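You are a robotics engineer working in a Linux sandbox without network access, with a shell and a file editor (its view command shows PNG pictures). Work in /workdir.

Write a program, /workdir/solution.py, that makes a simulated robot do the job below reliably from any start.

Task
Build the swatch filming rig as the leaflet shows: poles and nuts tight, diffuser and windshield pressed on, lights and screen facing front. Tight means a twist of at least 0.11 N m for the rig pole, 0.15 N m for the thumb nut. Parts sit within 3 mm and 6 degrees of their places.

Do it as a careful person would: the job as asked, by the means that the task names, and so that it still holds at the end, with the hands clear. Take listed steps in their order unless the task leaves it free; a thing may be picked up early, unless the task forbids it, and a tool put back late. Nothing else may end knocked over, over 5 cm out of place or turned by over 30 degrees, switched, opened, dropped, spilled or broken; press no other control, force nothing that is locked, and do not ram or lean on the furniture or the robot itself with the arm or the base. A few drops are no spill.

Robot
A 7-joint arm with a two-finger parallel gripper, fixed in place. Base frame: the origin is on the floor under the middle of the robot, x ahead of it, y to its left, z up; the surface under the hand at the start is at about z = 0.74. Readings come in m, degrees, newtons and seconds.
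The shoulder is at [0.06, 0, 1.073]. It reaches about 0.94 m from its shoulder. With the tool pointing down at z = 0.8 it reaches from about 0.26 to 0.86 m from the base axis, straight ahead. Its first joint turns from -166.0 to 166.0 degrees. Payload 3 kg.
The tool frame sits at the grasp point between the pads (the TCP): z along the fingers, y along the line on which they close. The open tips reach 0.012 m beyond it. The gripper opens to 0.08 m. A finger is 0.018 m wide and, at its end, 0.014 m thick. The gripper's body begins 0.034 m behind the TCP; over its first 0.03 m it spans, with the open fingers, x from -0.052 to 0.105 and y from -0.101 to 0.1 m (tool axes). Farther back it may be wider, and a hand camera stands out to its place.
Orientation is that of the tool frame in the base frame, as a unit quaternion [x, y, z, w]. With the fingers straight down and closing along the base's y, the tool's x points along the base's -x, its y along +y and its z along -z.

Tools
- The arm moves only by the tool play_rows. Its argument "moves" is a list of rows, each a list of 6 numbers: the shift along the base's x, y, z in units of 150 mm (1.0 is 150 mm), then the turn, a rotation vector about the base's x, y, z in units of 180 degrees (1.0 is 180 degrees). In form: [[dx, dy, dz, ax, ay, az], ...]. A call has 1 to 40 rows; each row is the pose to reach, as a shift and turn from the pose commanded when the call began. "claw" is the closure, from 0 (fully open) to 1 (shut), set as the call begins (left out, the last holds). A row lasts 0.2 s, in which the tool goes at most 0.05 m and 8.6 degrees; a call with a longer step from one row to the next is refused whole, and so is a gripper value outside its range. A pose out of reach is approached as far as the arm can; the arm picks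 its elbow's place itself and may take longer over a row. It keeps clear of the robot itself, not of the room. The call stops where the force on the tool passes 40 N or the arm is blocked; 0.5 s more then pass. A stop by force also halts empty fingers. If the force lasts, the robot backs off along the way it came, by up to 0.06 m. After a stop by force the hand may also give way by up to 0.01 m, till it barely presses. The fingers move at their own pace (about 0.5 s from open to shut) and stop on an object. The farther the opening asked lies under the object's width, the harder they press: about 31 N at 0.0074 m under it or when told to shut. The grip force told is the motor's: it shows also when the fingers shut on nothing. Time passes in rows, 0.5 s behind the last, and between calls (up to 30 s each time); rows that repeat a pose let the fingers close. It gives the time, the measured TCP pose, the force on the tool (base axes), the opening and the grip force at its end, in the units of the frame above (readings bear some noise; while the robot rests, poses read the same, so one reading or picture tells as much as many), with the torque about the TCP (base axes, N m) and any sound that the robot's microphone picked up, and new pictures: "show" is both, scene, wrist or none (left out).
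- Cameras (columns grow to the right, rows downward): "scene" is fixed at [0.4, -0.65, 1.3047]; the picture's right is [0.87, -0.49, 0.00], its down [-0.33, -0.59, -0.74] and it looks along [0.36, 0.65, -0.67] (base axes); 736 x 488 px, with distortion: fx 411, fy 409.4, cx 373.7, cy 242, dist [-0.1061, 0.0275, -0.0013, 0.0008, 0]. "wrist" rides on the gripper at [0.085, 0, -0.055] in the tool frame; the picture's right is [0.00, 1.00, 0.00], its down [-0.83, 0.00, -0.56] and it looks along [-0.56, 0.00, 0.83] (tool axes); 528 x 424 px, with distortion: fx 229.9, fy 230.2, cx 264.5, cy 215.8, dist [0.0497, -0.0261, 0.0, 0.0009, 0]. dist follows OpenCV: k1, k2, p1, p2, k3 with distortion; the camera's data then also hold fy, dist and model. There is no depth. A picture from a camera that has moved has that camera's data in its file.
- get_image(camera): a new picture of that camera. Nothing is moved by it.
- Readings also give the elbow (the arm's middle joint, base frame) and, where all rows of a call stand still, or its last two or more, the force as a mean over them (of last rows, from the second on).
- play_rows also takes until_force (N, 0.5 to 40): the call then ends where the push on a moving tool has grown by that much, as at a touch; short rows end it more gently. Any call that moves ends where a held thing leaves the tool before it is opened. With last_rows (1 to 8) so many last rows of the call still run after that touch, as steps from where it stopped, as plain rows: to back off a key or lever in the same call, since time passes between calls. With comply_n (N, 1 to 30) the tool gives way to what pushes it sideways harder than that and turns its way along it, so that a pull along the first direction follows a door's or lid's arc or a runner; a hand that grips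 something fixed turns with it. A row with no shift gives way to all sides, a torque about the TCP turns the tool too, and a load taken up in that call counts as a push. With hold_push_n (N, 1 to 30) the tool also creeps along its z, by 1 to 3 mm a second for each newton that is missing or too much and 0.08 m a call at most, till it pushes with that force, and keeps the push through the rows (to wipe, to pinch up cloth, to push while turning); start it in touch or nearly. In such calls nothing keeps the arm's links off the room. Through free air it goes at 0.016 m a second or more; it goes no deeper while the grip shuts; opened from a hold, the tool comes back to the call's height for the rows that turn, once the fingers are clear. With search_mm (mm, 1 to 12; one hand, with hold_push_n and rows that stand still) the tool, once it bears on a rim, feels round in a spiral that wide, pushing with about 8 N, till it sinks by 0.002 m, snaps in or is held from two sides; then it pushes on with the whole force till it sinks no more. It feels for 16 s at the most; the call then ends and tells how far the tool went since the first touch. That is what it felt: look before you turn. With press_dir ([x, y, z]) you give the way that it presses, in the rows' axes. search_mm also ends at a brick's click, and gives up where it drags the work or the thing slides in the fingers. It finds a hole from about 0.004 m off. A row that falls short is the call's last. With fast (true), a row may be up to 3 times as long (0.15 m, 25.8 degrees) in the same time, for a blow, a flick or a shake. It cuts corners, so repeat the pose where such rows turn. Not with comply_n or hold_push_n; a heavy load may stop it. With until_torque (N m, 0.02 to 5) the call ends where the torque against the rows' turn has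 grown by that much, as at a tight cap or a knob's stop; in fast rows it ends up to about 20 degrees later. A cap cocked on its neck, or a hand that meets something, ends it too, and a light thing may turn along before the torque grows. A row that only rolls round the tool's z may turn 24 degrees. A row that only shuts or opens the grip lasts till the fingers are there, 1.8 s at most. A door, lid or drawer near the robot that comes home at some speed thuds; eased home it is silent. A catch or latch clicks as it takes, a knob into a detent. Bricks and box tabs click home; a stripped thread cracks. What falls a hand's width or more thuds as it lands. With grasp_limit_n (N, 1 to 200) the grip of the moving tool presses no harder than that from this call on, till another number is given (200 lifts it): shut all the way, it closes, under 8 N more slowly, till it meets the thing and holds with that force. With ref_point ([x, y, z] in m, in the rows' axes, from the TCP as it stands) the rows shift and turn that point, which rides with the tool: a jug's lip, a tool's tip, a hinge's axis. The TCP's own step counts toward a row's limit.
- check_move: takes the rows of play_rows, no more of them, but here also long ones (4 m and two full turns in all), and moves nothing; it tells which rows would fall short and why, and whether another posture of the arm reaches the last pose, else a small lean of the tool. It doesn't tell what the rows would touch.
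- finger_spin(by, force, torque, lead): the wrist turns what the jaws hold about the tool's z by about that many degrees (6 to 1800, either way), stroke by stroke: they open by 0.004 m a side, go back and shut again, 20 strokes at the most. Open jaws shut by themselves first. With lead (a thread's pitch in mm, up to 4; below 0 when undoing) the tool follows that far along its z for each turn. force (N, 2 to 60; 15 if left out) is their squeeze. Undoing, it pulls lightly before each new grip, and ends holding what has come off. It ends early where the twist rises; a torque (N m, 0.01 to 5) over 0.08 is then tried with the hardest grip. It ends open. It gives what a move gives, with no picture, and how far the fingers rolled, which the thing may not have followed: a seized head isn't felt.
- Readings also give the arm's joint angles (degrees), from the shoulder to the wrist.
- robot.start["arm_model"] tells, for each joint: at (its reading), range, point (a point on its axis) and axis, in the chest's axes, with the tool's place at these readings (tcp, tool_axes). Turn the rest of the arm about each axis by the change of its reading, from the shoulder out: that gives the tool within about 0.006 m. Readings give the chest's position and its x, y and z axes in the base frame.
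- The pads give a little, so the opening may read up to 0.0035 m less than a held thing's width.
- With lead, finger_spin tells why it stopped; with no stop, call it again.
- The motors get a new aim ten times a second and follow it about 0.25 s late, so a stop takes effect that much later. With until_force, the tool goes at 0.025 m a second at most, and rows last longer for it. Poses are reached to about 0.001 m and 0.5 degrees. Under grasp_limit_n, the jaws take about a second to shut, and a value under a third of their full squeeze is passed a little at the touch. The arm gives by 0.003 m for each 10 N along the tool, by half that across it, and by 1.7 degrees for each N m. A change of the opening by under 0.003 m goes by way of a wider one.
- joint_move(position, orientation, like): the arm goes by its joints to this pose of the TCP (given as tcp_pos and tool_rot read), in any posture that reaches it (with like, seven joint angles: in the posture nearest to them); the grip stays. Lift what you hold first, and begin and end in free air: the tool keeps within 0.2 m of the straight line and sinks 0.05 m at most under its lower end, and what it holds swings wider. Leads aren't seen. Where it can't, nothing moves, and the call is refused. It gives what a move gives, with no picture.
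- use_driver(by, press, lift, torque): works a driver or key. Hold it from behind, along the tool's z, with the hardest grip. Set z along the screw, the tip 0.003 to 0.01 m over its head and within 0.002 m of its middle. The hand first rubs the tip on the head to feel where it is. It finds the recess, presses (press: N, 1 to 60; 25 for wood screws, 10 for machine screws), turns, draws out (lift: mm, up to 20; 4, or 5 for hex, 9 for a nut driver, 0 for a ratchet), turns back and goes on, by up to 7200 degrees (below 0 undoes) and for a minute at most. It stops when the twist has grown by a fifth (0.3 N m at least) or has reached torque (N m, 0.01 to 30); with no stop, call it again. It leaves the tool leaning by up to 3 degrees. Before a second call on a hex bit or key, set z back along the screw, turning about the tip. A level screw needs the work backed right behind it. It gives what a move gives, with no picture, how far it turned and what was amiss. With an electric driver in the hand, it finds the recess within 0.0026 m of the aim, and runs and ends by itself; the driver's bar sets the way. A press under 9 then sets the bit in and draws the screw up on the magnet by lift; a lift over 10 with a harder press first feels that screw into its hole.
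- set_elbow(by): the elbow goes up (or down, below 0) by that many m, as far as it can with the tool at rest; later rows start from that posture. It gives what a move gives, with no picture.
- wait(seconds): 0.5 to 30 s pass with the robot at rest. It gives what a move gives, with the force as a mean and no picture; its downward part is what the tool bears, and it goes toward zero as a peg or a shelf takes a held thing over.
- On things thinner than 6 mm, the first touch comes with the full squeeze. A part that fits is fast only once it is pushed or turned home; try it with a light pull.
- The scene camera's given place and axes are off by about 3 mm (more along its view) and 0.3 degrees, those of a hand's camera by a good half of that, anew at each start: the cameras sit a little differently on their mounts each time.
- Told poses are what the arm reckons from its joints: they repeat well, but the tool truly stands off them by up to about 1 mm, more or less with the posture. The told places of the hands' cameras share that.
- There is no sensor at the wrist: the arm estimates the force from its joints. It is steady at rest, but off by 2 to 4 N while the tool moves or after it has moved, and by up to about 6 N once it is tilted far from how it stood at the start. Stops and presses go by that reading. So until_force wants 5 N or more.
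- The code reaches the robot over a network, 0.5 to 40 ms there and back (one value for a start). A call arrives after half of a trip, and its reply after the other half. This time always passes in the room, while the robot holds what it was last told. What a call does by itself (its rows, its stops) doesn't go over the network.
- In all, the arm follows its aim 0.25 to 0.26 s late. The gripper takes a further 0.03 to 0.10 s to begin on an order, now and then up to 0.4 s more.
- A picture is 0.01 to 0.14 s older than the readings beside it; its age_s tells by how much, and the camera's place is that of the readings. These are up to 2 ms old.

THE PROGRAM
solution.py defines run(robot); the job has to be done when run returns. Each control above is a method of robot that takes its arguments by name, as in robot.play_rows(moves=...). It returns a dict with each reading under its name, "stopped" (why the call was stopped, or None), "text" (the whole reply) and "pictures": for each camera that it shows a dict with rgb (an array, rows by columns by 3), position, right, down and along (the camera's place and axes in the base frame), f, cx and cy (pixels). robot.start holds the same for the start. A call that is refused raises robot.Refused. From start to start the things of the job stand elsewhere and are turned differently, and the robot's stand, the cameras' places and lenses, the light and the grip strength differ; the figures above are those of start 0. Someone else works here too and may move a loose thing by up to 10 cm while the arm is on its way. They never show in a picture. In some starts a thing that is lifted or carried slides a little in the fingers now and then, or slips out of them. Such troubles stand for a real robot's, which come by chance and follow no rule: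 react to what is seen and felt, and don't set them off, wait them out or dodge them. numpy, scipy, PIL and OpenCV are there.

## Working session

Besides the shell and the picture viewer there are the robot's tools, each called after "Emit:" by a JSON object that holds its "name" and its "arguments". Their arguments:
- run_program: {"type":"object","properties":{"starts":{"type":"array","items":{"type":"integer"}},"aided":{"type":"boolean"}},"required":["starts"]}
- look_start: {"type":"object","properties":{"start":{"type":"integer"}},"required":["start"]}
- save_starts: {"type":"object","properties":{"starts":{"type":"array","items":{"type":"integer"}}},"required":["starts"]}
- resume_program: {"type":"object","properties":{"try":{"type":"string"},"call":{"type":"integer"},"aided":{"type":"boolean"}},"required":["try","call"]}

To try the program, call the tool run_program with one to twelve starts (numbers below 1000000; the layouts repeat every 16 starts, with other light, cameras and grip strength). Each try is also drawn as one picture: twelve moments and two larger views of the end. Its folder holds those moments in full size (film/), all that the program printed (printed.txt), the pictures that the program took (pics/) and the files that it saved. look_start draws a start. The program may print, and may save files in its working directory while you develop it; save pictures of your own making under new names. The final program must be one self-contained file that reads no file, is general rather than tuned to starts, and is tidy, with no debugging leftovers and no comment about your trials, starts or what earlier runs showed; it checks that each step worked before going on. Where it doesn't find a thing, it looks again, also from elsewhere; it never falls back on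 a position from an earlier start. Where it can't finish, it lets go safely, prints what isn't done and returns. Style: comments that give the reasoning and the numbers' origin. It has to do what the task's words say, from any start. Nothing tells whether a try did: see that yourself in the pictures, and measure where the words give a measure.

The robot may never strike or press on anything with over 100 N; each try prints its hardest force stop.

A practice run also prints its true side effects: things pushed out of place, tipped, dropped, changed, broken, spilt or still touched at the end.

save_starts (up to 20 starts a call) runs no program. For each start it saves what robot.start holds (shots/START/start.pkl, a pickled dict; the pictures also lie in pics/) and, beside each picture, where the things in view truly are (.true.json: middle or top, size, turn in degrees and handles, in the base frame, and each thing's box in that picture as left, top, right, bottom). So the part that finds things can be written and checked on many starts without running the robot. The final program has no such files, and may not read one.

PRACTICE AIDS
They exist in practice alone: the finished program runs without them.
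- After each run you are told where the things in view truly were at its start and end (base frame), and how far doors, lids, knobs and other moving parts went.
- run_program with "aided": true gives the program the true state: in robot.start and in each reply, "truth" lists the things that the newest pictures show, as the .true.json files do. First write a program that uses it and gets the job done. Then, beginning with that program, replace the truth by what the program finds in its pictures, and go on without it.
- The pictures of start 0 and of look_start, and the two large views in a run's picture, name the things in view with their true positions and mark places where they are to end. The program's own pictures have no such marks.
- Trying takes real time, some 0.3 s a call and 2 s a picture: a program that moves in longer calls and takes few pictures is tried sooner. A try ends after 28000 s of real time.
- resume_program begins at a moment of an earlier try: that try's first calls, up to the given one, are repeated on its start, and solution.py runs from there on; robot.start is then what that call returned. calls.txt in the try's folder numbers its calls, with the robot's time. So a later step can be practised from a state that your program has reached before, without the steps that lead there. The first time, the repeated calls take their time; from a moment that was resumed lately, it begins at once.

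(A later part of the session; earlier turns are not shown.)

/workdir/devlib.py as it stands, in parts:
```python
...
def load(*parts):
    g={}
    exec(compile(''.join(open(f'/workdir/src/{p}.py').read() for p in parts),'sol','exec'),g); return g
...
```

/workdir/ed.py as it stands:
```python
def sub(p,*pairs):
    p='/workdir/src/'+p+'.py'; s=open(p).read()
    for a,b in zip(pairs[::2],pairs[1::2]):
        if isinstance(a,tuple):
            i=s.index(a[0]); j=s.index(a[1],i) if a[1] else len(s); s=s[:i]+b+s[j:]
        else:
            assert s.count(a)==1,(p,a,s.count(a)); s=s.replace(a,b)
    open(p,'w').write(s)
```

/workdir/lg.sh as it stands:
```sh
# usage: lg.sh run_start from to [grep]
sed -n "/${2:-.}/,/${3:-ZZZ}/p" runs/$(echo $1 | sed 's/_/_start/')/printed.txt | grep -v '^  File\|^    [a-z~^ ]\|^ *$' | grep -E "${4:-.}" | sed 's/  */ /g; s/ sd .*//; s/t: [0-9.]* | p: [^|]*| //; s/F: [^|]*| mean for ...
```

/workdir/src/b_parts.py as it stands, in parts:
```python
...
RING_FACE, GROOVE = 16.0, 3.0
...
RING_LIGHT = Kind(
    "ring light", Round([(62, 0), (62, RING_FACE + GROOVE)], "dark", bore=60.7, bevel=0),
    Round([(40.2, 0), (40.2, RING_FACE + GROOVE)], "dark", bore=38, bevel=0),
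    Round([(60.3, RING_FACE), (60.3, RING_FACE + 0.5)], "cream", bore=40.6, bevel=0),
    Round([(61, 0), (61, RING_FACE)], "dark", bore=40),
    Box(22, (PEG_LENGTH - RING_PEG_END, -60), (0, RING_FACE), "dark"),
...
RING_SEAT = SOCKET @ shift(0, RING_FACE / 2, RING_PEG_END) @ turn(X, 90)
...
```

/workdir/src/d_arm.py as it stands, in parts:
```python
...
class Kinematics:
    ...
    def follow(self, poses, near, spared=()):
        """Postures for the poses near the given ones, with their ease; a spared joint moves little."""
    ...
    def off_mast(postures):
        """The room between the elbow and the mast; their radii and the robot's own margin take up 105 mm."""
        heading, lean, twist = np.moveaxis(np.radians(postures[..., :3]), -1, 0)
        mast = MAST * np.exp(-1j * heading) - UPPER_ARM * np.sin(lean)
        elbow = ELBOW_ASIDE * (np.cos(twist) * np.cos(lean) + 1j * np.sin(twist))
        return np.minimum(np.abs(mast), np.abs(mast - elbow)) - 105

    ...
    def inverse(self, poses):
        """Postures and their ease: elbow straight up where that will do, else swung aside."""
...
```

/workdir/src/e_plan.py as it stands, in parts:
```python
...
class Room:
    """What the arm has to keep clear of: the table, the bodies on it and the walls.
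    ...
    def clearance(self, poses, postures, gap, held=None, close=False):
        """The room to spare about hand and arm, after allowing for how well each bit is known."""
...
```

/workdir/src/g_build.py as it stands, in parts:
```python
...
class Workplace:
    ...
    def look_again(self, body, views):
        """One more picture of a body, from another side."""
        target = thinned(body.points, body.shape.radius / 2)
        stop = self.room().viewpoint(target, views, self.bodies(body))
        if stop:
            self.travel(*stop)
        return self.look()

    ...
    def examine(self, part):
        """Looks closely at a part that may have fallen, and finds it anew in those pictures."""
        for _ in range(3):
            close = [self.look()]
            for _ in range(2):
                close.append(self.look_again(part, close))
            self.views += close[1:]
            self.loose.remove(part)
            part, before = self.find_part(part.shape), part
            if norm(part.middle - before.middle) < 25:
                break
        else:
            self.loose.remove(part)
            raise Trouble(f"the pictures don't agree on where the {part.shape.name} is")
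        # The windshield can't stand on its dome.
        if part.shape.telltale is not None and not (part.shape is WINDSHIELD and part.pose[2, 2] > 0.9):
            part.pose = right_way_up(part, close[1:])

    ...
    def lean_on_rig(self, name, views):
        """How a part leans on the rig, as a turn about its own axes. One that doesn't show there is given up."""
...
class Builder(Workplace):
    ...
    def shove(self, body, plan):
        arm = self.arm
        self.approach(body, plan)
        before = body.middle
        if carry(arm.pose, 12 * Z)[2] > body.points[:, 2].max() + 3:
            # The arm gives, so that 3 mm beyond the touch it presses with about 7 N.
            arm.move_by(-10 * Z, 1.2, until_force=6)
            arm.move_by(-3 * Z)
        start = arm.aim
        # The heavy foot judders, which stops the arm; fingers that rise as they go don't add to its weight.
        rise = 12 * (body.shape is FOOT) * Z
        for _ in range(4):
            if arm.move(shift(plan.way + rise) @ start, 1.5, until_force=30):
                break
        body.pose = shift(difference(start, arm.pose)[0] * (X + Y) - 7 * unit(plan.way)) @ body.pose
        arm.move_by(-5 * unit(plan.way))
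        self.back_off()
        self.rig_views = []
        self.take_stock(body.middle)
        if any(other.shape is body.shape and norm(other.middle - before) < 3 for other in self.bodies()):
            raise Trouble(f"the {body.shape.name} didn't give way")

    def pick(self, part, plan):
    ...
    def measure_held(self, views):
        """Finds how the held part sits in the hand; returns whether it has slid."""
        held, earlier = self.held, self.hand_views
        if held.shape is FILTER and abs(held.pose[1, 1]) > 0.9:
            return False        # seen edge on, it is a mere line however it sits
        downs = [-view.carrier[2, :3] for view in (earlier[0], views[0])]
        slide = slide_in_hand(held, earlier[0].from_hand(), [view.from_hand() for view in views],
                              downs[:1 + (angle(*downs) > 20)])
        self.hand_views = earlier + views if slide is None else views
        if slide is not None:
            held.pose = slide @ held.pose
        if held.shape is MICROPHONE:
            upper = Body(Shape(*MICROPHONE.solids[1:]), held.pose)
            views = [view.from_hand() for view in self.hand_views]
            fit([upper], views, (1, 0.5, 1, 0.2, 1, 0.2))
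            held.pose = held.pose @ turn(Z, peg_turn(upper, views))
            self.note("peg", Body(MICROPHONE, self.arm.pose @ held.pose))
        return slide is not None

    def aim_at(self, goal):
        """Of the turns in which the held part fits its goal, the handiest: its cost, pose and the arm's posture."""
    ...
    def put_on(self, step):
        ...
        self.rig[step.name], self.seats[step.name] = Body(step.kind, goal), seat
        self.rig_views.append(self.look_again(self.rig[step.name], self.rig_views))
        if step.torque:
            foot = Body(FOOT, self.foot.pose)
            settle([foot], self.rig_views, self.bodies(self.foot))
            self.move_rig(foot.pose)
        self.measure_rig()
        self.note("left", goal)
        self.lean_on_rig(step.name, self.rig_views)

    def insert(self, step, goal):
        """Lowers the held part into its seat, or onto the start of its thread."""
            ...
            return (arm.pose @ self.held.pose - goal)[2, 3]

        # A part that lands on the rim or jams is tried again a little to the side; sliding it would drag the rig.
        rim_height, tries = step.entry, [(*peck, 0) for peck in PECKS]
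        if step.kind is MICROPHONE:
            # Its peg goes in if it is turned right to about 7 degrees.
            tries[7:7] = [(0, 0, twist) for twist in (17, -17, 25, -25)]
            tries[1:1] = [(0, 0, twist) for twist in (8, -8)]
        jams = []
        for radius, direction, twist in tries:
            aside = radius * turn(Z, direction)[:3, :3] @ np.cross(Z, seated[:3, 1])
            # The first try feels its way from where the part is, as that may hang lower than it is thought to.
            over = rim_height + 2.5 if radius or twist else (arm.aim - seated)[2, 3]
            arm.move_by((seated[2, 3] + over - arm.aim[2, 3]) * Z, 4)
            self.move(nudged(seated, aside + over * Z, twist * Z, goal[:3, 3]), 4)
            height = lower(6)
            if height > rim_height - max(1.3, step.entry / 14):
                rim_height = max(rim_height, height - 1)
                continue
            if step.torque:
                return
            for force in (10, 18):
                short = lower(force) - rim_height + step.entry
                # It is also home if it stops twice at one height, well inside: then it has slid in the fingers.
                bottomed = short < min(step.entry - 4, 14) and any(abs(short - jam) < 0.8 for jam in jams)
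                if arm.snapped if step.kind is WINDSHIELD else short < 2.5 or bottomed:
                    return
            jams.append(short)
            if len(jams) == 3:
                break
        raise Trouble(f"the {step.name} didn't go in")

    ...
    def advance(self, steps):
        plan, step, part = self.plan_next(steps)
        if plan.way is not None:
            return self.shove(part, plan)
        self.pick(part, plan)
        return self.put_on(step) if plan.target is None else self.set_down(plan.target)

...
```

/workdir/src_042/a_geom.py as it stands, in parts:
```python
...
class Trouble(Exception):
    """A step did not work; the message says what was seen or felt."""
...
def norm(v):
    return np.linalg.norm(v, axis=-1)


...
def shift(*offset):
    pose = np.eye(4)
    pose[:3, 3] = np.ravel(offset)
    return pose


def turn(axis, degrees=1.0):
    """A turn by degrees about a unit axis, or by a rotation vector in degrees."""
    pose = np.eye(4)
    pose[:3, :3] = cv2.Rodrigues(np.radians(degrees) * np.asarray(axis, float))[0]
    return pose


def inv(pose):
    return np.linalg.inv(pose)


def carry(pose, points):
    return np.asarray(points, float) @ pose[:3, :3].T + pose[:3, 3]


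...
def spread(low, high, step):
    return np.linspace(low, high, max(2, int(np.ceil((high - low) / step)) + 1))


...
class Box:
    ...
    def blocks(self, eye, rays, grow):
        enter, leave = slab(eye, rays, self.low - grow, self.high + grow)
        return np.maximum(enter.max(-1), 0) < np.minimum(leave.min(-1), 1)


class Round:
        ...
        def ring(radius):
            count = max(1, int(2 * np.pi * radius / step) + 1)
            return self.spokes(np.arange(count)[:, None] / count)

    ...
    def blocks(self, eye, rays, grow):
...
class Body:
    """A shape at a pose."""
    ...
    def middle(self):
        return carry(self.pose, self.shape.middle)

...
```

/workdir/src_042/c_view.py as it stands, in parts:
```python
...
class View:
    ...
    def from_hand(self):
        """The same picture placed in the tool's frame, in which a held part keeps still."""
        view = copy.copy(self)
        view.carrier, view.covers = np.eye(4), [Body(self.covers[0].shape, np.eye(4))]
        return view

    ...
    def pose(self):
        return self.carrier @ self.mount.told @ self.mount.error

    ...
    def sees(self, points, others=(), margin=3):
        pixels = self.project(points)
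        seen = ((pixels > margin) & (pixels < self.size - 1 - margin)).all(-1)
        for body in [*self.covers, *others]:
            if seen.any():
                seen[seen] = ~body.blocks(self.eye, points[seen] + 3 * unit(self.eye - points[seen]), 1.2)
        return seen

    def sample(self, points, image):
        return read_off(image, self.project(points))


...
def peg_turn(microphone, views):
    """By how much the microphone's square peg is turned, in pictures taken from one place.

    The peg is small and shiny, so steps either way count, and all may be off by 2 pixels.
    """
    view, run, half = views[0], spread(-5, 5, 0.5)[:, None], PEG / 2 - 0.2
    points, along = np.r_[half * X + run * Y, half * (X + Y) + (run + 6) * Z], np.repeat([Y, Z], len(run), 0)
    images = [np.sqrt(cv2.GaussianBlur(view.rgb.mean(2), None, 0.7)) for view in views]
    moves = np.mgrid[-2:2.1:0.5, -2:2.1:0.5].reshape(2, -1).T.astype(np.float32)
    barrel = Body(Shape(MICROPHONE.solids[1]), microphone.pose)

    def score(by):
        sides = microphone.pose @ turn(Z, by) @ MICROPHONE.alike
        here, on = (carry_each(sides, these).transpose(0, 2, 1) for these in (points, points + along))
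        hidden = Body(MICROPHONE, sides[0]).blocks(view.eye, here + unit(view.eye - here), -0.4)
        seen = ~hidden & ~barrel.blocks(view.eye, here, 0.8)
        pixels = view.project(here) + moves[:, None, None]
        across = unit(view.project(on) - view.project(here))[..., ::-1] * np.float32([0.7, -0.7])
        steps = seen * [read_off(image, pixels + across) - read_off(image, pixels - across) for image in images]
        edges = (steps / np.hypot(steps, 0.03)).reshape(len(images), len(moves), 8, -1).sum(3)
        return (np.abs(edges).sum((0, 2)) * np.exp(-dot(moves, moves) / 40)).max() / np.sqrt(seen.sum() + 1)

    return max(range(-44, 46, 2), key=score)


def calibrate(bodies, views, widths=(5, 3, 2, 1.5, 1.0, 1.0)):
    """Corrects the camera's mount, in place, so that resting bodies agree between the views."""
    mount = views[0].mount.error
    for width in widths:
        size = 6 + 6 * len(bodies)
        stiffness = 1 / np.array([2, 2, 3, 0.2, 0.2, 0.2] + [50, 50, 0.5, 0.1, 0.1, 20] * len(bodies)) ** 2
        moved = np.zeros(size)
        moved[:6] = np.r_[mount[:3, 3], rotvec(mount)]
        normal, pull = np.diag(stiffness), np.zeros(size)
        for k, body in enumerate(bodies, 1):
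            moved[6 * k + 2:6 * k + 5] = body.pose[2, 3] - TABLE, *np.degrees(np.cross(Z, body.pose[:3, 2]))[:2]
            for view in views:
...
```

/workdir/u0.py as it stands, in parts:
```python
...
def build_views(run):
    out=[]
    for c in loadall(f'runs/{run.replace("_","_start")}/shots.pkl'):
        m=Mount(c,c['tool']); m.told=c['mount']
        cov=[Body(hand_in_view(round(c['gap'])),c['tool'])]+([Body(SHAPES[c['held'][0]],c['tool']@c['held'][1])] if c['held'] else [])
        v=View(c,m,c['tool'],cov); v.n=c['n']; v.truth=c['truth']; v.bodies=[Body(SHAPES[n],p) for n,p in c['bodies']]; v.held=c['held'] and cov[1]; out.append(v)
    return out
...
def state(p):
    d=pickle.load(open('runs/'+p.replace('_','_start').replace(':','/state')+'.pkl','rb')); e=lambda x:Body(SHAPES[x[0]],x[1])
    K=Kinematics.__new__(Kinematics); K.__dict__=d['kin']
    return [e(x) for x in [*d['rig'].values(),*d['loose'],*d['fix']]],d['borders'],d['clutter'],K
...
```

```bash
cd /workdir; cat > e1.py <<'E'
from ed import sub
sub('c_view','''    return max(range(-44, 46, 2), key=score)
''','''    return max(range(-44, 46, 2), key=score)


def diode_turn(ring, view, expected):
    """By how much the ring light is turned about its axis, as its 36 diodes show; every other one is redder."""
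    angles, turns = np.arange(0, 360, 0.5), expected + spread(-10, 10, 0.1)
    points = carry(ring.pose, np.array([50 * turn(Z, by)[:3, 0] for by in angles]) + (RING_FACE + 1) * Z)
    seen = view.sees(points) & ~ring.blocks(view.eye, points, 0)
    if seen.mean() < 0.25:
        return 0.0
    tint, phases = view.sample(points[seen], view.tone)[:, 1:], np.radians(angles[seen] - turns[:, None])
    colour, red = (values - values.mean() for values in (norm(tint), tint[:, 0]))
    return turns[(np.cos(36 * phases) @ colour - np.cos(18 * phases) @ red).argmax()]
''')
sub('g_build','''        return slide is not None

''','''        if held.shape is RING_LIGHT and abs(held.middle[1]) > 20:
            # Held by its wall it may roll down between the pads, which shifts the unseen peg by 2.6 mm a degree.
            downhill = np.sign(np.cross(held.pose[:3, 3], downs[1]) @ held.pose[:3, 2])
            roll = diode_turn(held, views[-1].from_hand(), 4 * downhill)
            held.pose = held.pose @ turn(Z, roll)
            return slide is not None or abs(roll) > 1.5
        return slide is not None

''','''        for _ in range(3):
            cost, goal, posture = self.aim_at(goal)''','''        for _ in range(4):
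            cost, goal, posture = self.aim_at(goal)''',
'''                bottomed = short < min(step.entry - 4, 14) and any(abs(short - jam) < 0.8 for jam in jams)
''','''                bottomed = short < unseen_slide and any(abs(short - jam) < 0.8 for jam in jams)
''','''        jams = []
''','''        jams, unseen_slide = [], 0 if step.kind is RING_LIGHT else min(step.entry - 4, 14)
''','''        self.lean_on_rig(step.name, self.rig_views)

''','''        if self.lean_on_rig(step.name, self.rig_views).any():
            raise Trouble(f"the {step.name} has come to lean")

''','''        self.pick(part, plan)
''','''        # A held part hides much of the rig, so that has to be seen beforehand.
        while plan.target is None and len(self.rig_views) < 2:
            self.rig_views.append(self.look_again(self.rig[step.guides[0]], self.rig_views or self.views))
        self.pick(part, plan)
''')
E
PYTHONPATH=. python3 e1.py; cat > x5.py <<'E'
from u0 import *
import u0
for i,(r,S,D,fail) in enumerate(pickle.load(open('rings.pkl','rb'))):
    u0.loadall=lambda p:S[-1:]; v=build_views('x')[0]; H=Body(RING_LIGHT,S[-1]['held'][1])
    dn=np.sign(np.cross(H.pose[:3,3],-v.carrier[2,:3])@H.pose[:3,2])
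    print('%s%.1f(%d)'%('F'*fail,diode_turn(H,v.from_hand(),4*dn),dn),end=' ')
print()
B,bo,cl,K=state('044_142:440'); d=pickle.load(open('runs/044_start142/state440.pkl','rb')); r=Room(K,B,bo,cl)
for sw in (3,1.1,0,-2,-5):
  for roll in (0,-5):
    T=shift(Z)@B[0].pose@RING_SEAT@inv(turn(Y,sw)@d['held'][1]@turn(Z,roll)); q,e=K.inverse(T); o=[]
    for back,up in((0,0),(25,0),(25,50)):
        th=(shift(up*Z)@T@shift(-back*Z))[None]; n,ee=K.follow(th,q); o.append((ee.round(2).item(),r.clearance(th,n,36,close=True).round(1).item()))
    print(sw,roll,q.round(),e,o,n.round(),K.off_mast(n))
E
python3 x5.py;  sh lg.sh 044_142 "pick diff" "RECOVER 681" . 170 | tail -8
```

```text
-0.1(1) -0.9(-1) 0.0(1) -0.3(-1) -0.9(1) 0.0(1) -0.6(-1) 0.3(1) 0.5(-1) 0.3(1) -0.6(-1) -0.3(1) -0.4(1) -0.2(1) 0.2(1) -0.1(-1) 0.0(-1) -0.1(1) 0.1(-1) 0.3(1) F-10.5(-1) 0.1(-1) -0.2(-1) -0.2(1) -0.2(-1) 0.2(-1) 0.1(1) 0.8(1) F-4.6(-1) F3.2(1) F-4.0(-1) -5.7(1) F1.8(1) -0.3(1) 0.1(1) -0.3(1) -0.5(-1) 0.2(-1) F2.1(-1) -0.2(-1) 
3 0 [[ -17.  -11.    0.  161. -160.   51.  -10.]] [0.28] [(0.28, 25.0), (0.39, 25.0), (0.53, 25.0)] [[ -17.  -25.    0.  163. -156.   41.  -16.]] [66.07]
3 -5 [[ -17.  -11.    0.  161. -158.   52.  -16.]] [0.37] [(0.37, 25.0), (0.49, 25.0), (0.62, 25.0)] [[ -17.  -24.    1.  163. -155.   42.  -21.]] [69.44]
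1.1 0 [[ -16.  -11.    0.  161. -160.   54.  -10.]] [0.26] [(0.26, 25.0), (0.37, 25.0), (0.49, 25.0)] [[ -17.  -25.    0.  164. -157.   44.  -15.]] [68.2]
1.1 -5 [[ -74.  -19.   62.  160. -158.   50.    0.]] [0.31] [(0.4, 25.0), (0.52, 25.0), (0.26, 25.0)] [[ -65.  -36.   54.  161. -160.   35.   10.]] [40.81]
0 0 [[ -75.  -20.   63.  160. -159.   50.    7.]] [0.26] [(0.35, 25.0), (0.46, 25.0), (0.18, 25.0)] [[ -65.  -37.   55.  162. -161.   36.   16.]] [39.27]
0 -5 [[ -74.  -18.   63.  161. -158.   52.    0.]] [0.32] [(0.42, 25.0), (0.55, 25.0), (0.3, 25.0)] [[ -65.  -36.   55.  162. -160.   37.   10.]] [41.34]
-2 0 [[ -76.  -20.   65.  161. -158.   53.    7.]] [0.3] [(0.4, 25.0), (0.54, 25.0), (0.28, 25.0)] [[ -65.  -37.   56.  163. -160.   39.   16.]] [40.76]
-2 -5 [[ -83.  -25.   74.  161. -157.   52.    7.]] [0.35] [(0.48, 25.0), (0.62, 25.0), (0.33, 25.0)] [[ -68.  -38.   60.  163. -159.   39.   13.]] [46.56]
-5 0 [[ -85.  -27.   77.  161. -156.   56.   14.]] [0.39] [(0.55, 25.0), (0.71, 25.0), (0.42, 25.0)] [[ -69.  -39.   61.  164. -158.   42.   19.]] [47.06]
-5 -5 [[ -86.  -24.   77.  162. -156.   57.    7.]] [0.41] [(0.56, 25.0), (0.73, 25.0), (0.47, 25.0)] [[ -69.  -38.   62.  164. -157.   44.   13.]] [48.94]
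 confirm 673 *phone=55 remot=51
 fit PHONE 1 2 [ 0.57 -0.03 0. -0. -0. -0.63]
 confirm 675 *phone=65 remot=49
 fit PHONE 1 3 [ 0.05 -0.02 0.03 -0. -0. -0.01]
 confirm 677 *phone=64 remot=50
 fit PHONE 1 4 [ 0.05 0.04 0.09 -0. 0. 0.08]
Trying again: there is no clear way for the arm.
RECOVER 681
```

```bash
cd /workdir && ls && wc src/* && cat mk1.sh && cat ed.py && cat x5.py
```

```text
__pycache__
cov.txt
cov2.txt
crop.py
devlib.py
e1.py
e40.py
e41.py
e42.py
e43.py
e44.py
e45.py
e46.py
e47.py
e48.py
ed.py
k1.py
k2.py
k3.py
k4.py
k5.py
k6.py
k7.py
k8.py
k9.py
last.sh
lf.py
lf2.py
lg.sh
m1.py
m2.py
mem.txt
mk0.sh
mk1.sh
mont.py
o1.txt
o2.txt
o3.txt
p2.sh
p6.sh
pics
r1.py
r2.py
r3.py
r3.sh
r4.py
r5.py
r6.py
rings.pkl
runs
sh.py
shots
sm.sh
solution.py
src
src_042
start0
stops.pkl
t1.py
t2.py
t3.py
t4.py
t5.py
t6.py
t7.py
t8.py
t9.py
tab.py
u0.py
u1.py
u2.py
u3.py
u4.py
u5.py
u6.py
u7.py
u8.py
v1.py
v2.py
v3.py
v4.py
v5.py
v6.py
w1.py
w10.py
w11.py
w12.py
w2.py
w3.py
w4.py
w5.py
w6.py
w7.py
w7a.txt
w7b.txt
w8.py
w9.py
worlds.pkl
worlds2.pkl
x1.py
x2.py
x3.py
x4.py
x5.py
x_dif.py
x_dif2.py
x_dif3.py
x_drop.py
x_nut.py
x_spin.py
   342   1941  15079 src/a_geom.py
   159   1503  10314 src/b_parts.py
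    42    127   2049 src/base0.py
   239   1594  13002 src/c_view.py
   210   1339  11089 src/d_arm.py
    43    169   3277 src/dev0.py
   105    403   6942 src/dev1.py
   353   2806  21442 src/e_plan.py
   316   2344  18011 src/f_find.py
   759   4491  39687 src/g_build.py
  2568  16717 140892 total
cat src/a_geom.py src/b_parts.py src/c_view.py src/d_arm.py src/e_plan.py src/f_find.py src/g_build.py src/dev1.py - > solution.py
def sub(p,*pairs):
    p='/workdir/src/'+p+'.py'; s=open(p).read()
    for a,b in zip(pairs[::2],pairs[1::2]):
        if isinstance(a,tuple):
            i=s.index(a[0]); j=s.index(a[1],i) if a[1] else len(s); s=s[:i]+b+s[j:]
        else:
            assert s.count(a)==1,(p,a,s.count(a)); s=s.replace(a,b)
    open(p,'w').write(s)
from u0 import *
import u0
for i,(r,S,D,fail) in enumerate(pickle.load(open('rings.pkl','rb'))):
    u0.loadall=lambda p:S[-1:]; v=build_views('x')[0]; H=Body(RING_LIGHT,S[-1]['held'][1])
    dn=np.sign(np.cross(H.pose[:3,3],-v.carrier[2,:3])@H.pose[:3,2])
    print('%s%.1f(%d)'%('F'*fail,diode_turn(H,v.from_hand(),4*dn),dn),end=' ')
print()
B,bo,cl,K=state('044_142:440'); d=pickle.load(open('runs/044_start142/state440.pkl','rb')); r=Room(K,B,bo,cl)
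for sw in (3,1.1,0,-2,-5):
  for roll in (0,-5):
    T=shift(Z)@B[0].pose@RING_SEAT@inv(turn(Y,sw)@d['held'][1]@turn(Z,roll)); q,e=K.inverse(T); o=[]
    for back,up in((0,0),(25,0),(25,50)):
        th=(shift(up*Z)@T@shift(-back*Z))[None]; n,ee=K.follow(th,q); o.append((ee.round(2).item(),r.clearance(th,n,36,close=True).round(1).item()))
    print(sw,roll,q.round(),e,o,n.round(),K.off_mast(n))
```

```bash
cd /workdir && cat src/g_build*
```

```text
# ----------------------------------------------------------------------------- looking about

HIGH = 1060.0       # at this height the fingers pass over the leaflet, the tallest thing on the table
GIVE = 4.5          # the pads give by up to 3.5 mm, and the parts' widths are known to 1 mm


class Workplace:
    """What is known of the things on the table, and how the arm gets about and looks at them."""

    def __init__(self, robot):
        self.robot, self.arm, self.kinematics = robot, Arm(robot), Kinematics(robot.start)
        self.mount = Mount(robot.start["pictures"]["wrist"], self.arm.pose)
        self.rig, self.loose, self.fixtures = {}, [], []
        self.borders, self.clutter, self.squeeze, self.whim = [], np.zeros((0, 3)), 0, 0 * Z
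        self.held, self.width = None, 0
        self.views, self.stations, self.surveyed = [], [], False

    @property
    def foot(self):
        return self.rig["foot"]

    def bodies(self, *without):
        return [body for body in [*self.rig.values(), *self.loose, *self.fixtures] if body not in without]

    def room(self, *without, also=()):
        return Room(self.kinematics, [*self.bodies(*without), *also], self.borders, self.clutter, self.squeeze, self.whim)

    def check(self, arrived=True):
        if self.held and self.arm.gap < max(self.width - GIVE, 1.2):
            raise Trouble(f"the {self.held.shape.name} slipped out of the grip")
        if not arrived:
            raise Trouble(f"the arm fell short ({self.arm.reply['stopped']})")

    def move(self, pose, step=30.0, **options):
        self.check(self.arm.move(pose, step, **options))

    def swing(self, pose, posture, halvings=3):
        """Goes by the joints, evenly. A long move, or one that the arm won't make, is made in halves."""
        arm = self.arm
        way = self.kinematics.forward(np.linspace(arm.joints, posture, 9))[0]
        bulge = (way - np.linspace(way[0], way[-1], 9))[:, :3, 3]
        # Where the tool would sink by 50 mm or stray by 200 mm, the arm takes a way of its own.
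        if np.abs(posture - arm.joints).max() < 130 and bulge[:, 2].min() > -30 and norm(bulge).max() < 130:
            try:
                arrived = arm.swing(pose, posture)
                if arrived or arm.reply["stopped"] or not halvings:
                    return self.check(arrived)
            except self.robot.Refused:
                if not halvings:
                    return self.move(pose)
            halvings -= 1
        self.swing(way[4], (arm.joints + posture) / 2, halvings)
        self.swing(pose, posture, halvings)

    def travel(self, pose, posture, *shunned):
        arm, room = self.arm, self.room(also=shunned)
        posture = self.kinematics.follow(pose, posture)[0][0]
        stops = room.route(arm.pose, arm.joints, pose, posture, round(arm.gap), self.held)
        if stops is None:
            raise Trouble("there is no clear way for the arm")
        for stop in stops:
            self.swing(*stop)

    def look(self):
        picture = self.robot.get_image(camera="wrist")["pictures"]["wrist"]
        riders = [Body(hand_in_view(round(self.arm.gap)), np.eye(4))] + [self.held] * bool(self.held)
        return View(picture, self.mount, self.arm.pose, [Body(b.shape, self.arm.pose @ b.pose) for b in riders])

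    def look_again(self, body, views):
        """One more picture of a body, from another side."""
        target = thinned(body.points, body.shape.radius / 2)
        stop = self.room().viewpoint(target, views, self.bodies(body))
        if stop:
            self.travel(*stop)
        return self.look()

    def look_round(self, spot, height=HIGH):
        """Four pictures a quarter turn apart, from as nearly over a spot as reach and room allow."""
        shoulder, room, views = self.kinematics.shoulder, self.room(), []
        spot = spot * (X + Y) + height * Z
        handy = shoulder + 450 * unit((self.foot.middle - shoulder) * (X + Y) if self.rig else X)
        places = [spot + part * (handy - spot) * (X + Y) + up * Z for part in spread(0, 1, 0.1) for up in range(0, 200, 30)]
        places.sort(key=lambda place: norm(place - spot))
        rolls = self.kinematics.limits[:, 6].mean() + np.array([-135, -45, 45, 135])
        for roll in rolls[::1 if self.arm.joints[6] < rolls.mean() else -1]:
            poses = np.array([shift(place) @ turn(Z, bearing(place - shoulder) - roll) @ DOWN for place in places])
            postures, ease = self.kinematics.inverse(poses)
            usable = (ease > 0.6) & room.in_free_air(poses, postures)
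            if usable.any():
                self.travel(poses[usable.argmax()], postures[usable.argmax()])
                if self.arm.gap < FULL_GAP - 5:
                    self.arm.stay(gap=FULL_GAP)
                views.append(self.look())
        return views

    def look_further(self):
        station = self.stations.pop(0)
        self.views += self.look_round(station, max(station[2], HIGH))

    def sight(self, kind, others, props=(), enough=1.0):
        """Finds a thing (with any holder), looking from further stations until it shows well enough."""
        sightings = []
        while True:
            rating, found = Search(self.views, self.borders, self.fixtures[:1]).find(kind, others, props)
            if found:
                # Pictures from afar lower the rating, but bear it out by singling out the same place.
                sightings.append((rating, found[0].middle))
                rating = max(rated for rated, place in sightings if norm(place - found[0].middle) < 8)
            # With few pictures a look-alike is easily taken for it.
            if rating > min(enough, SURE if self.stations and len(self.views) < 12 else SEEN):
                return found
            if not self.stations:
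                raise Trouble(f"the {kind.name} is nowhere to be seen")
            self.look_further()

    def find_part(self, kind):
        holders = [body for body in self.fixtures if any(body.shape is rest.holder for rest in kind.rests)]
        part, *holder = self.sight(kind, self.bodies(*holders), self.bodies() * self.surveyed)
        self.loose.append(part)
        self.clutter = self.clutter[part.distance(self.clutter) > 12]
        if holder:
            self.fixtures = [body for body in self.fixtures if body not in holders] + holder
        return part

    def find_missing(self):
        """Finds the parts still wanted, the showy ones first, so that they aren't taken for the pale ones."""
        known = Counter(body.shape for body in self.bodies() + [self.held] * bool(self.held))
        wanted = Counter(step.kind for step in STEPS) - known
        return [self.find_part(kind) for kind in (RING_LIGHT, BAR, PHONE, FILL_LIGHT, FILTER, NUT, WINDSHIELD, MICROPHONE,
                                                  REMOTE, BATTERY, POLE, DIFFUSER) for _ in range(wanted[kind])]

    def examine(self, part):
        """Looks closely at a part that may have fallen, and finds it anew in those pictures."""
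        for _ in range(3):
            close = [self.look()]
            for _ in range(2):
                close.append(self.look_again(part, close))
            self.views += close[1:]
            self.loose.remove(part)
            part, before = self.find_part(part.shape), part
            if norm(part.middle - before.middle) < 25:
                break
        else:
            self.loose.remove(part)
            raise Trouble(f"the pictures don't agree on where the {part.shape.name} is")
        # The windshield can't stand on its dome.
        if part.shape.telltale is not None and not (part.shape is WINDSHIELD and part.pose[2, 2] > 0.9):
            part.pose = right_way_up(part, close[1:])

    def stations_along_table(self):
        right, back = turn(Z, bearing(self.fixtures[0].pose[:3, 0]))[:3, :2].T
        return [self.fixtures[0].pose[:3, 3] + x * right - y * back
                for x, y in ((-280, 200), (230, 150), (480, 230), (0, 380), (0, 80), (350, 420), (-300, 420), (450, 0))]

    def survey(self):
        """Finds the foot, the leaflet, the table's edges and the parts, and calibrates the camera."""
        scene, self.rig, self.loose, self.fixtures = self.robot.start["pictures"]["scene"], {}, [], []
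        self.arm.move_by(max(HIGH - self.arm.pose[2, 3], 0) * Z)
        self.views = [View(scene, Mount(scene, np.eye(4)), np.eye(4))]
        # Until the walls are known, the hand only goes over its own start and over the foot, which lies ahead.
        self.stations, self.borders = [self.arm.pose[:3, 3] + up * Z for up in (0, 100, 200)], [(-X, -150)]
        self.look_further()
        # Before calibration the pictures agree poorly, but nothing else is as large and dark as the foot.
        self.rig["foot"], = self.sight(FOOT, [], enough=0.3)
        over_foot = self.look_round(self.foot.middle)
        self.views = self.views[1:] + over_foot
        self.rig["foot"], = self.sight(FOOT, [], enough=0.3)
        calibrate([self.foot], over_foot)

        self.stations.insert(0, self.arm.pose[:3, 3] + 150 * Z)
        picture, = self.sight(LEAFLET_PICTURE, self.bodies())
        leaflet = Body(LEAFLET, picture.pose)
        fit([picture, leaflet], self.views, (2, 2, 1, 0, 0, 1.5), self.bodies())
        self.fixtures, self.borders = [leaflet], table_borders(self.views, leaflet, self.foot)
        self.stations = self.stations_along_table()
        for _ in range(3):
            self.look_further()
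        self.find_missing()
        self.clutter = other_things(self.views, self.bodies(), self.borders)

        # Pictures from two heights tell the camera's place from its tilt; close ones also tell the foot's front.
        self.views = self.look_round(self.foot.middle, 900)
        before = self.foot.middle
        self.find_rig()
        calibrate([self.foot], self.views + over_foot * bool(norm(self.foot.middle - before) < 6))
        self.surveyed = True

    def seen_again(self, body):
        """A body as the newest pictures show it; None if it isn't about where it was."""
        now, others = Body(body.shape, body.pose), self.bodies(body)
        views = [view for view in best_views(body, self.views, others, 4) if self.in_plain_view(body, view, 520)]
        return None if views and settle([now], views, others, reversed_worth=1 - 0.2 * self.surveyed) < SEEN else now

    def in_plain_view(self, body, view, reach):
        return norm(view.eye - body.middle) < reach and view.sees(body.points[:30], self.bodies(body)).mean() > 0.6

    def find_rig(self):
        self.move_rig((self.seen_again(self.foot) or self.sight(FOOT, self.bodies(*self.rig.values()))[0]).pose)

    def move_rig(self, pose):
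        """Takes the foot to have this pose, and all that is on it to have gone along."""
        if self.surveyed and dot(pose[:3, 0], self.foot.pose[:3, 0]) < 0:
            # Once parts hide its pockets, the foot looks alike either way round.
            pose = pose @ turn(Z, 180)
        change = pose @ inv(self.foot.pose)
        for body in self.rig.values():
            body.pose = change @ body.pose

    def take_stock(self, near):
        """Checks where the things about a spot are, and finds any that are missing."""
        self.views, self.stations = [], [near, *self.stations_along_table()]
        self.look_further()
        self.find_rig()
        self.loose = list(filter(None, map(self.seen_again, self.loose)))
        for part in self.find_missing():
            self.examine(part)

    def confirm(self, body, view):
        """Checks that a body shows where it is expected. The phone may have come to lean in its slot."""
        def rating(pose):
            return rate(Body(body.shape, pose), [view], self.bodies(body), NEARBY).max()

        if not self.in_plain_view(body, view, 400):
            return
        needed = GONE
        if body.shape is PHONE:
            if abs(body.pose[2, 2]) > 0.9:
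                body.pose = max((body.pose @ PHONE.leaning(lean) for lean in PHONE.leans),
                                key=lambda pose: rating(pose) * (1 - 3 * askew(pose)))
            # Its outline doesn't tell its screen from its back.
            needed = max(GONE, rating(nudged(body.pose, 0, 180 * Z, body.middle)) / 1.3)
        if rating(body.pose) < needed:
            raise Trouble(f"the {body.shape.name} doesn't show as it was thought to stand")

    def lean_on_rig(self, name, views):
        """How a part leans on the rig, as a turn about its own axes. One that doesn't show there is given up."""
        part, kind = self.rig[name], self.rig[name].shape
        group = [body for body in self.rig.values() if body is part or (kind, body.shape) == (RING_LIGHT, DIFFUSER)]
        others = self.bodies(*group)

        def rating(lean, shown):
            bodies = [Body(body.shape, part.pose @ kind.leaning(lean) @ inv(part.pose) @ body.pose) for body in group]
            fit(bodies, shown, (1.5,) * 6, others)
            return rate(bodies[0], shown, others + bodies)[0] * (1 - 0.1 * lean.any())

        shown = best_views(part, [view for view in views if norm(view.eye - part.middle) < 450], others, 3)
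        for looks in range(3):
            ratings = [rating(lean, shown) for lean in kind.leans]
            self.note("on", (name, ratings, len(shown)))
            if max(ratings) > GONE:
                return kind.leans[np.argmax(ratings)]
            views.append(self.look_again(part, views))
            shown = views[-looks - 1:]
        self.rig = {name: body for name, body in self.rig.items() if body not in group}
        raise Trouble(f"the {name} isn't in its place")


# ----------------------------------------------------------------------------- the work

# Distances and directions by which a part is tried beside its measured place; the fits have 0.5 mm of play.
PECKS = [(0, 0)] + [(0.9, by) for by in (0, 180, 60, 240, 120, 300)] + [
    (1.8, by + back) for by in (0, 30, 150, 60, 120, 90) for back in (0, 180)]


class Builder(Workplace):
    def __init__(self, robot):
        super().__init__(robot)
        self.seats, self.rig_views, self.hand_views, self.laid_aside = {"foot": np.eye(4)}, [], [], []
        self.hanging = False        # whether the diffuser is yet to be pressed on
        self.untight = []           # parts that were screwed on without the twist being felt to rise

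    def approach(self, part, plan):
        """Brings the open fingers to a part, measuring it anew at each stage."""
        arm = self.arm

        def tool(back=0.0, up=0.0):
            return shift(up * Z) @ part.pose @ plan.tool @ shift(-back * Z)

        def measure(view):
            self.confirm(part, view)
            views.append(view)
            if part.shape is BAR:
                part.pose = lengthwise(part, views, self.bodies(part))
            turnable, propped = yaw_sector(part.shape, part.pose[2, :3]) > 90, askew(part.pose) > 0.002
            fit([part], views, (3, 3, 0.4 + propped, 2 * propped, 2 * propped, 4 * turnable), self.bodies())
< truncated lines 288-477 >
...t is thought to.
            over = rim_height + 2.5 if radius or twist else (arm.aim - seated)[2, 3]
            arm.move_by((seated[2, 3] + over - arm.aim[2, 3]) * Z, 4)
            self.move(nudged(seated, aside + over * Z, twist * Z, goal[:3, 3]), 4)
            height = lower(6)
            if height > rim_height - max(1.3, step.entry / 14):
                rim_height = max(rim_height, height - 1)
                continue
            if step.torque:
                return
            for force in (10, 18):
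                short = lower(force) - rim_height + step.entry
                # It is also home if it stops twice at one height, well inside: then it has slid in the fingers.
                bottomed = short < unseen_slide and any(abs(short - jam) < 0.8 for jam in jams)
                if arm.snapped if step.kind is WINDSHIELD else short < 2.5 or bottomed:
                    return
            jams.append(short)
            if len(jams) == 3:
                break
        raise Trouble(f"the {step.name} didn't go in")

    def hang_diffuser(self, before):
        """Leans the ring light back with the diffuser, and leaves that standing in its groove.

        It can't be pressed home so: the ring light tips at 1 N, and the catch takes 3 N.
        """
        arm, ring = self.arm, self.rig["ring light"].pose
        hold = shift(DIFFUSER_RADIUS * Y) @ turn(Z, bearing((inv(ring) @ before)[:3, 0])) @ inv(self.held.pose)

        def tool(height, tilt, beyond=1.5):
            # Leant a little beyond its rest, the ring light presses back on the diffuser.
            leant = ring @ RING_LIGHT.leaning(-(RING_LEAN + beyond) * X)
            return leant @ shift(0, height - DIFFUSER_RADIUS, RING_FACE + 0.5) @ turn(X, tilt) @ hold

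        # The lower edge goes in first and is let down till it bears, which centres it in the groove.
        self.move(shift(3 * Z) @ before @ inv(self.held.pose), 3)
        self.move(tool(3, 8), 1.2)
        arm.move(tool(-7, 8), 0.8, until_force=5)
        height = (hold @ inv(tool(0, 0)) @ arm.pose @ inv(hold))[1, 3]
        self.note("down", before)
        if not arm.reply["stopped"]:
            arm.move_by(50 * ring[:3, 2] + 8 * Z, 3)
            raise Trouble("the diffuser didn't catch in the groove")
        # It is laid flat; then the ring light is eased onto its rest, lest it spring forward when let go.
        self.check(arm.play([tool(height + 0.3, tilt) for tilt in spread(0, 8, 0.5)[::-1]]
                            + [tool(height + 0.3, 0, beyond) for beyond in spread(-0.5, 1.5, 0.25)[::-1]]))
        self.held, self.hanging = None, True
        self.rig["diffuser"] = Body(DIFFUSER, ring @ shift(RING_FACE * Z))
        arm.stay(3, gap=opening(self.width))
        self.rig_views = []
        for _ in range(2):
            arm.move_by(35 * ring[:3, 2], 4)
            self.rig_views.append(self.look())

    def press_diffuser(self):
        """Pinches the hanging diffuser and the ring light together until the catch is heard."""
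        for side in (0, 35, -35):
            if self.right_ring(self.lean_on_rig("ring light", self.rig_views), side) < RING_FACE + GROOVE + 2:
                del self.rig["diffuser"]
                raise Trouble("the diffuser has fallen off the ring light")
            if self.arm.snapped:
                self.hanging = False
                return
        raise Trouble("the diffuser didn't snap on")

    def right_ring(self, lean, side=0):
        """Pinches the ring light's rim from above, stands it upright and seats it; returns the width pinched."""
        arm, upright, gap = self.arm, self.rig["ring light"].pose, 50

        def tool(round_by, tilt, flip, share=1.0):
            # At the end of its reach the hand comes tilted, and pinches with the pads' edges.
            grasp = turn(Z, round_by) @ shift(0, 52, 14) @ turn(X, 90 + tilt * (1 + share) / 2) @ turn(Z, flip)
            return upright @ RING_LIGHT.leaning(share * lean) @ grasp

        options = np.array(list(itertools.product(range(-60, 61, 15), range(-18, 19, 6), (0, 180))))
        room = self.room(*[body for body in self.rig.values() if body.shape in (RING_LIGHT, DIFFUSER)])
        costs, postures = room.costs(np.array([tool(*option) for option in options]), gap)
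        best = (costs + np.abs(options[:, 0] - side) / 30 + np.abs(options[:, 1]) / 4).argmin()
        if np.isinf(costs[best]):
            raise Trouble("the hand can't get at the ring light's rim")
        path = [tool(*options[best], share) for share in np.linspace(1, 0, 18)]
        arm.stay(gap=gap)
        self.travel(path[0] @ shift(-60 * Z), postures[best], Body(RING_LIGHT, upright @ RING_LIGHT.leaning(lean)))
        try:
            self.move(path[0], 5)
            arm.stay(2, gap=0, grasp_limit_n=60)
            width = arm.gap
            self.check(arm.play(path))
            arm.move_by(-6 * Z, 1, until_force=6)
        finally:
            arm.stay(2, gap=gap)
            self.rig_views = self.back_off()
        return width

    def screw(self, step, goal):
        """Turns the held part until it is tight: in long strokes if the hand has room to sweep all round."""
        arm, home = self.arm, self.arm.aim
        poses = np.array([home @ turn(Z, by) for by in range(0, 360, 10)])
        postures = self.kinematics.follow(poses, arm.joints)[0]
        roomy = self.room().clearance(poses, postures, opening(self.width)).min() > 4
        # The threads go down by 1 mm a turn.
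        stroke, depth = 720 if roomy else 40, (home @ self.held.pose - goal)[2, 3]
        for turns in np.arange(0, depth + 10, stroke / 360):
            # A weak grip slips before it has a good margin over the twist needed; then a small one has to do.
            margin, force = (0.08, 20) if turns < depth + 2 else (0.06 if turns < depth + 4 else 0.03, 60)
            stopped = arm.spin(stroke, step.torque + margin, force)
            self.note("spin", home @ self.held.pose)
            if "torque asked for" in str(stopped):
                return
            # The hand wanders from stroke to stroke, and drags the rig along.
            roll = bearing((inv(home) @ arm.aim)[:3, 0]) if roomy else 0
            arm.move(shift(-min(turns + stroke / 360, depth) * Z) @ home @ turn(Z, roll))
        self.untight.append(step.name)

    def set_down(self, target):
        kind = self.held.shape
        target, _ = self.bring(target, Z, 8)
        self.arm.move(shift(-0.5 * Z) @ target @ inv(self.held.pose), 1, until_force=5)
        self.check()
        self.note("set", target)
        self.let_go()
        if askew(target) > 0.1 or Body(kind, target).points[:, 2].min() > TABLE + 4:
            self.take_stock(target[:3, 3])
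        else:
            self.loose.append(Body(kind, target))

    def put_away(self):
        """Sets what is held, or still hangs in the fingers, down on a free spot."""
        kind, room = self.held.shape, self.room()
        if self.arm.gap < 1.2:
            self.held = None
            return self.arm.stay(gap=self.width)
        if self.arm.gap < self.width - GIVE:
            # It has slid down to a thinner end, such as a pole's stud.
            top = Body(kind, self.arm.pose @ self.held.pose).points[:, 2].max()
            self.held.pose = inv(self.arm.pose) @ shift((self.arm.pose[2, 3] - top) * Z) @ self.arm.pose @ self.held.pose
            self.width = self.arm.gap
        # If it can't be set on any of its faces, it is let go from an upright hand, just over the table.
        anyhow = [([-self.held.pose[2, :3]], height) for height in (0, 8, 16)]
        for ups, height in [(kind.steady, 0), ([rest.up for rest in kind.rests], 0), *anyhow]:
            targets = [shift(*spot, height) @ turn(Z, yaw) @ kind.resting(up)
                       for spot in room.free_spots(kind.radius) for up in ups for yaw in range(0, 360, 30)]
            options = [self.aim_at(target)[:2] for target in targets if room.box_gaps(target[None], kind)[0].min() > 12]
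            cost, target = min(options, key=lambda option: option[0], default=(np.inf, None))
            if np.isfinite(cost):
                return self.set_down(target)
        raise Trouble(f"there is no place to set the {kind.name} down")

    def make_room_for_screwing(self):
        """Shoves the foot by a few cm if the hand can't stand upright over both its studs."""
        def cost_at(pose):
            return sum(room.grasp_costs(step.kind, pose @ step.seat, False, True)[0].min() for step in STEPS if step.torque)

        room = self.room(self.foot)
        if cost_at(self.foot.pose) > 2 * AWKWARD:
            plan = plan_shove(room, self.foot, cost_at, 40)
            if plan.cost < cost_at(self.foot.pose):
                self.shove(self.foot, plan)

    def plan_clearing(self, step, part):
        """The best plan to lay aside a neighbour that keeps the hand from a part or its place, and the neighbour."""
        goal, options = self.goal_of(step), [(Plan(), None)]
        for other in self.loose:
            near = min(norm(other.middle - spot) for spot in (part.middle, goal[:3, 3])) < 150 + other.shape.radius
            if near and other is not part and other.shape not in self.laid_aside:
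                onward = plan_transfer(self.room(part, other), part, goal, bool(step.torque)).cost
                if np.isfinite(onward):
                    its = next(its for its in STEPS if its.kind is other.shape and its.name not in self.rig)
                    plan = plan_transfer(self.room(other), other, self.goal_of(its), bool(its.torque),
                                         self.room().free_spots(other.shape.radius))
                    options.append((plan._replace(cost=plan.cost + onward), other))
        return min(options, key=lambda option: option[0].cost)

    def plan_next(self, steps):
        """The next move towards the first of a panel's steps that can be taken without much bother."""
        for self.squeeze in (0, 2, 4):
            options = []
            for step in steps:
                options += [(plan_transfer(self.room(part), part, self.goal_of(step), bool(step.torque)), step, part)
                            for part in self.loose if part.shape is step.kind]
                plan, chosen, part = min(options, key=lambda option: option[0].cost)
                if plan.cost < 5 * AWKWARD:
                    break
            if np.isfinite(plan.cost):
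                return plan, chosen, part
            plan, neighbour = self.plan_clearing(chosen, part)
            if np.isfinite(plan.cost):
                self.laid_aside.append(neighbour.shape)
                return plan, chosen, neighbour
        # The part may not be where and as it is thought to be.
        self.loose.remove(part)
        self.take_stock(part.middle)
        raise Trouble(f"the hand can't get at the {chosen.name} or its place")

    def advance(self, steps):
        plan, step, part = self.plan_next(steps)
        if plan.way is not None:
            return self.shove(part, plan)
        # A held part hides much of the rig, so that has to be seen beforehand.
        while plan.target is None and len(self.rig_views) < 2:
            self.rig_views.append(self.look_again(self.rig[step.guides[0]], self.rig_views or self.views))
        self.pick(part, plan)
        return self.put_on(step) if plan.target is None else self.set_down(plan.target)

    def inspect(self, views):
        """Checks that all that was put on the rig is still there, and upright."""
        for name, part in [item for item in self.rig.items() if item[0] not in ("foot", "diffuser")]:
            lean = self.lean_on_rig(name, views)
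            if not lean.any():
                continue
            if part.shape is RING_LIGHT:
                self.right_ring(lean)
            else:
                self.loose.append(Body(part.shape, self.rig.pop(name).pose @ part.shape.leaning(lean)))
            raise Trouble(f"the {name} was leaning")

    def recover(self):
        """Frees the hand and finds out how things stand now."""
        near, self.rig_views = self.arm.pose[:3, 3], []
        if self.held:
            self.put_away()
        self.take_stock(near)
        self.inspect(self.views)

    def steps_left(self):
        return [step for step in STEPS if step.name not in self.rig or step.kind is DIFFUSER and self.hanging]

    def build(self):
        """Works through the leaflet; gives up after several failures with no part gained in between."""
        failures, troubled = Counter(), False
        for _ in range(8 * len(STEPS)):
            try:
                if not self.surveyed:
                    self.survey()
                elif troubled:
                    self.recover()
                if self.hanging and "diffuser" in self.rig:
                    self.press_diffuser()
                troubled, left = False, self.steps_left()
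                self.whim = 4 * (failures[len(self.rig)] > 1) * turn(Z, 135 * failures[len(self.rig)])[:3, 0]
                if not left:
                    for name in ("foot", "cross bar", "ring light"):
                        self.rig_views.append(self.look_again(self.rig[name], self.rig_views or self.views))
                    self.inspect(self.rig_views)
                    return self.park()
                if len(left) == len(STEPS):
                    self.make_room_for_screwing()
                self.advance([step for step in left if PANEL_OF[step.name] == PANEL_OF[left[0].name]])
            except Trouble as trouble:
                failures[len(self.rig)] += 1
                if failures[len(self.rig)] > 6:
                    raise
                print(f"Trying again: {trouble}.")
                troubled = True
        raise Trouble("the work doesn't get on")

    def park(self):
        """Takes the hand up, a good way over the finished rig."""
        toward = turn(Z, bearing(self.arm.pose[:3, 3] - self.kinematics.shoulder))
        pose = shift(*self.kinematics.shoulder[:2], HIGH + 180) @ toward @ shift(420 * X) @ DOWN
        self.travel(pose, self.kinematics.inverse(pose)[0][0])

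    def give_up(self):
        """Leaves nothing in the hand: a part that fits nowhere is let go as low as the hand can sink."""
        if self.held:
            try:
                self.put_away()
            except Trouble:
                self.arm.move_by((TABLE + 15 - self.arm.aim[2, 3]) * Z, 4, until_force=6)
                self.let_go()


def run(robot):
    builder = Builder(robot)
    try:
        builder.build()
        print("All parts are on the rig.")
    except (Trouble, robot.Refused) as trouble:
        left = ", ".join(step.name for step in builder.steps_left()) or "the last check"
        print(f"Stopping, as {trouble}. Not done: {left}.")
        builder.give_up()
    for name in builder.untight:
        print(f"Not done: the {name} wasn't felt to come tight.")
```

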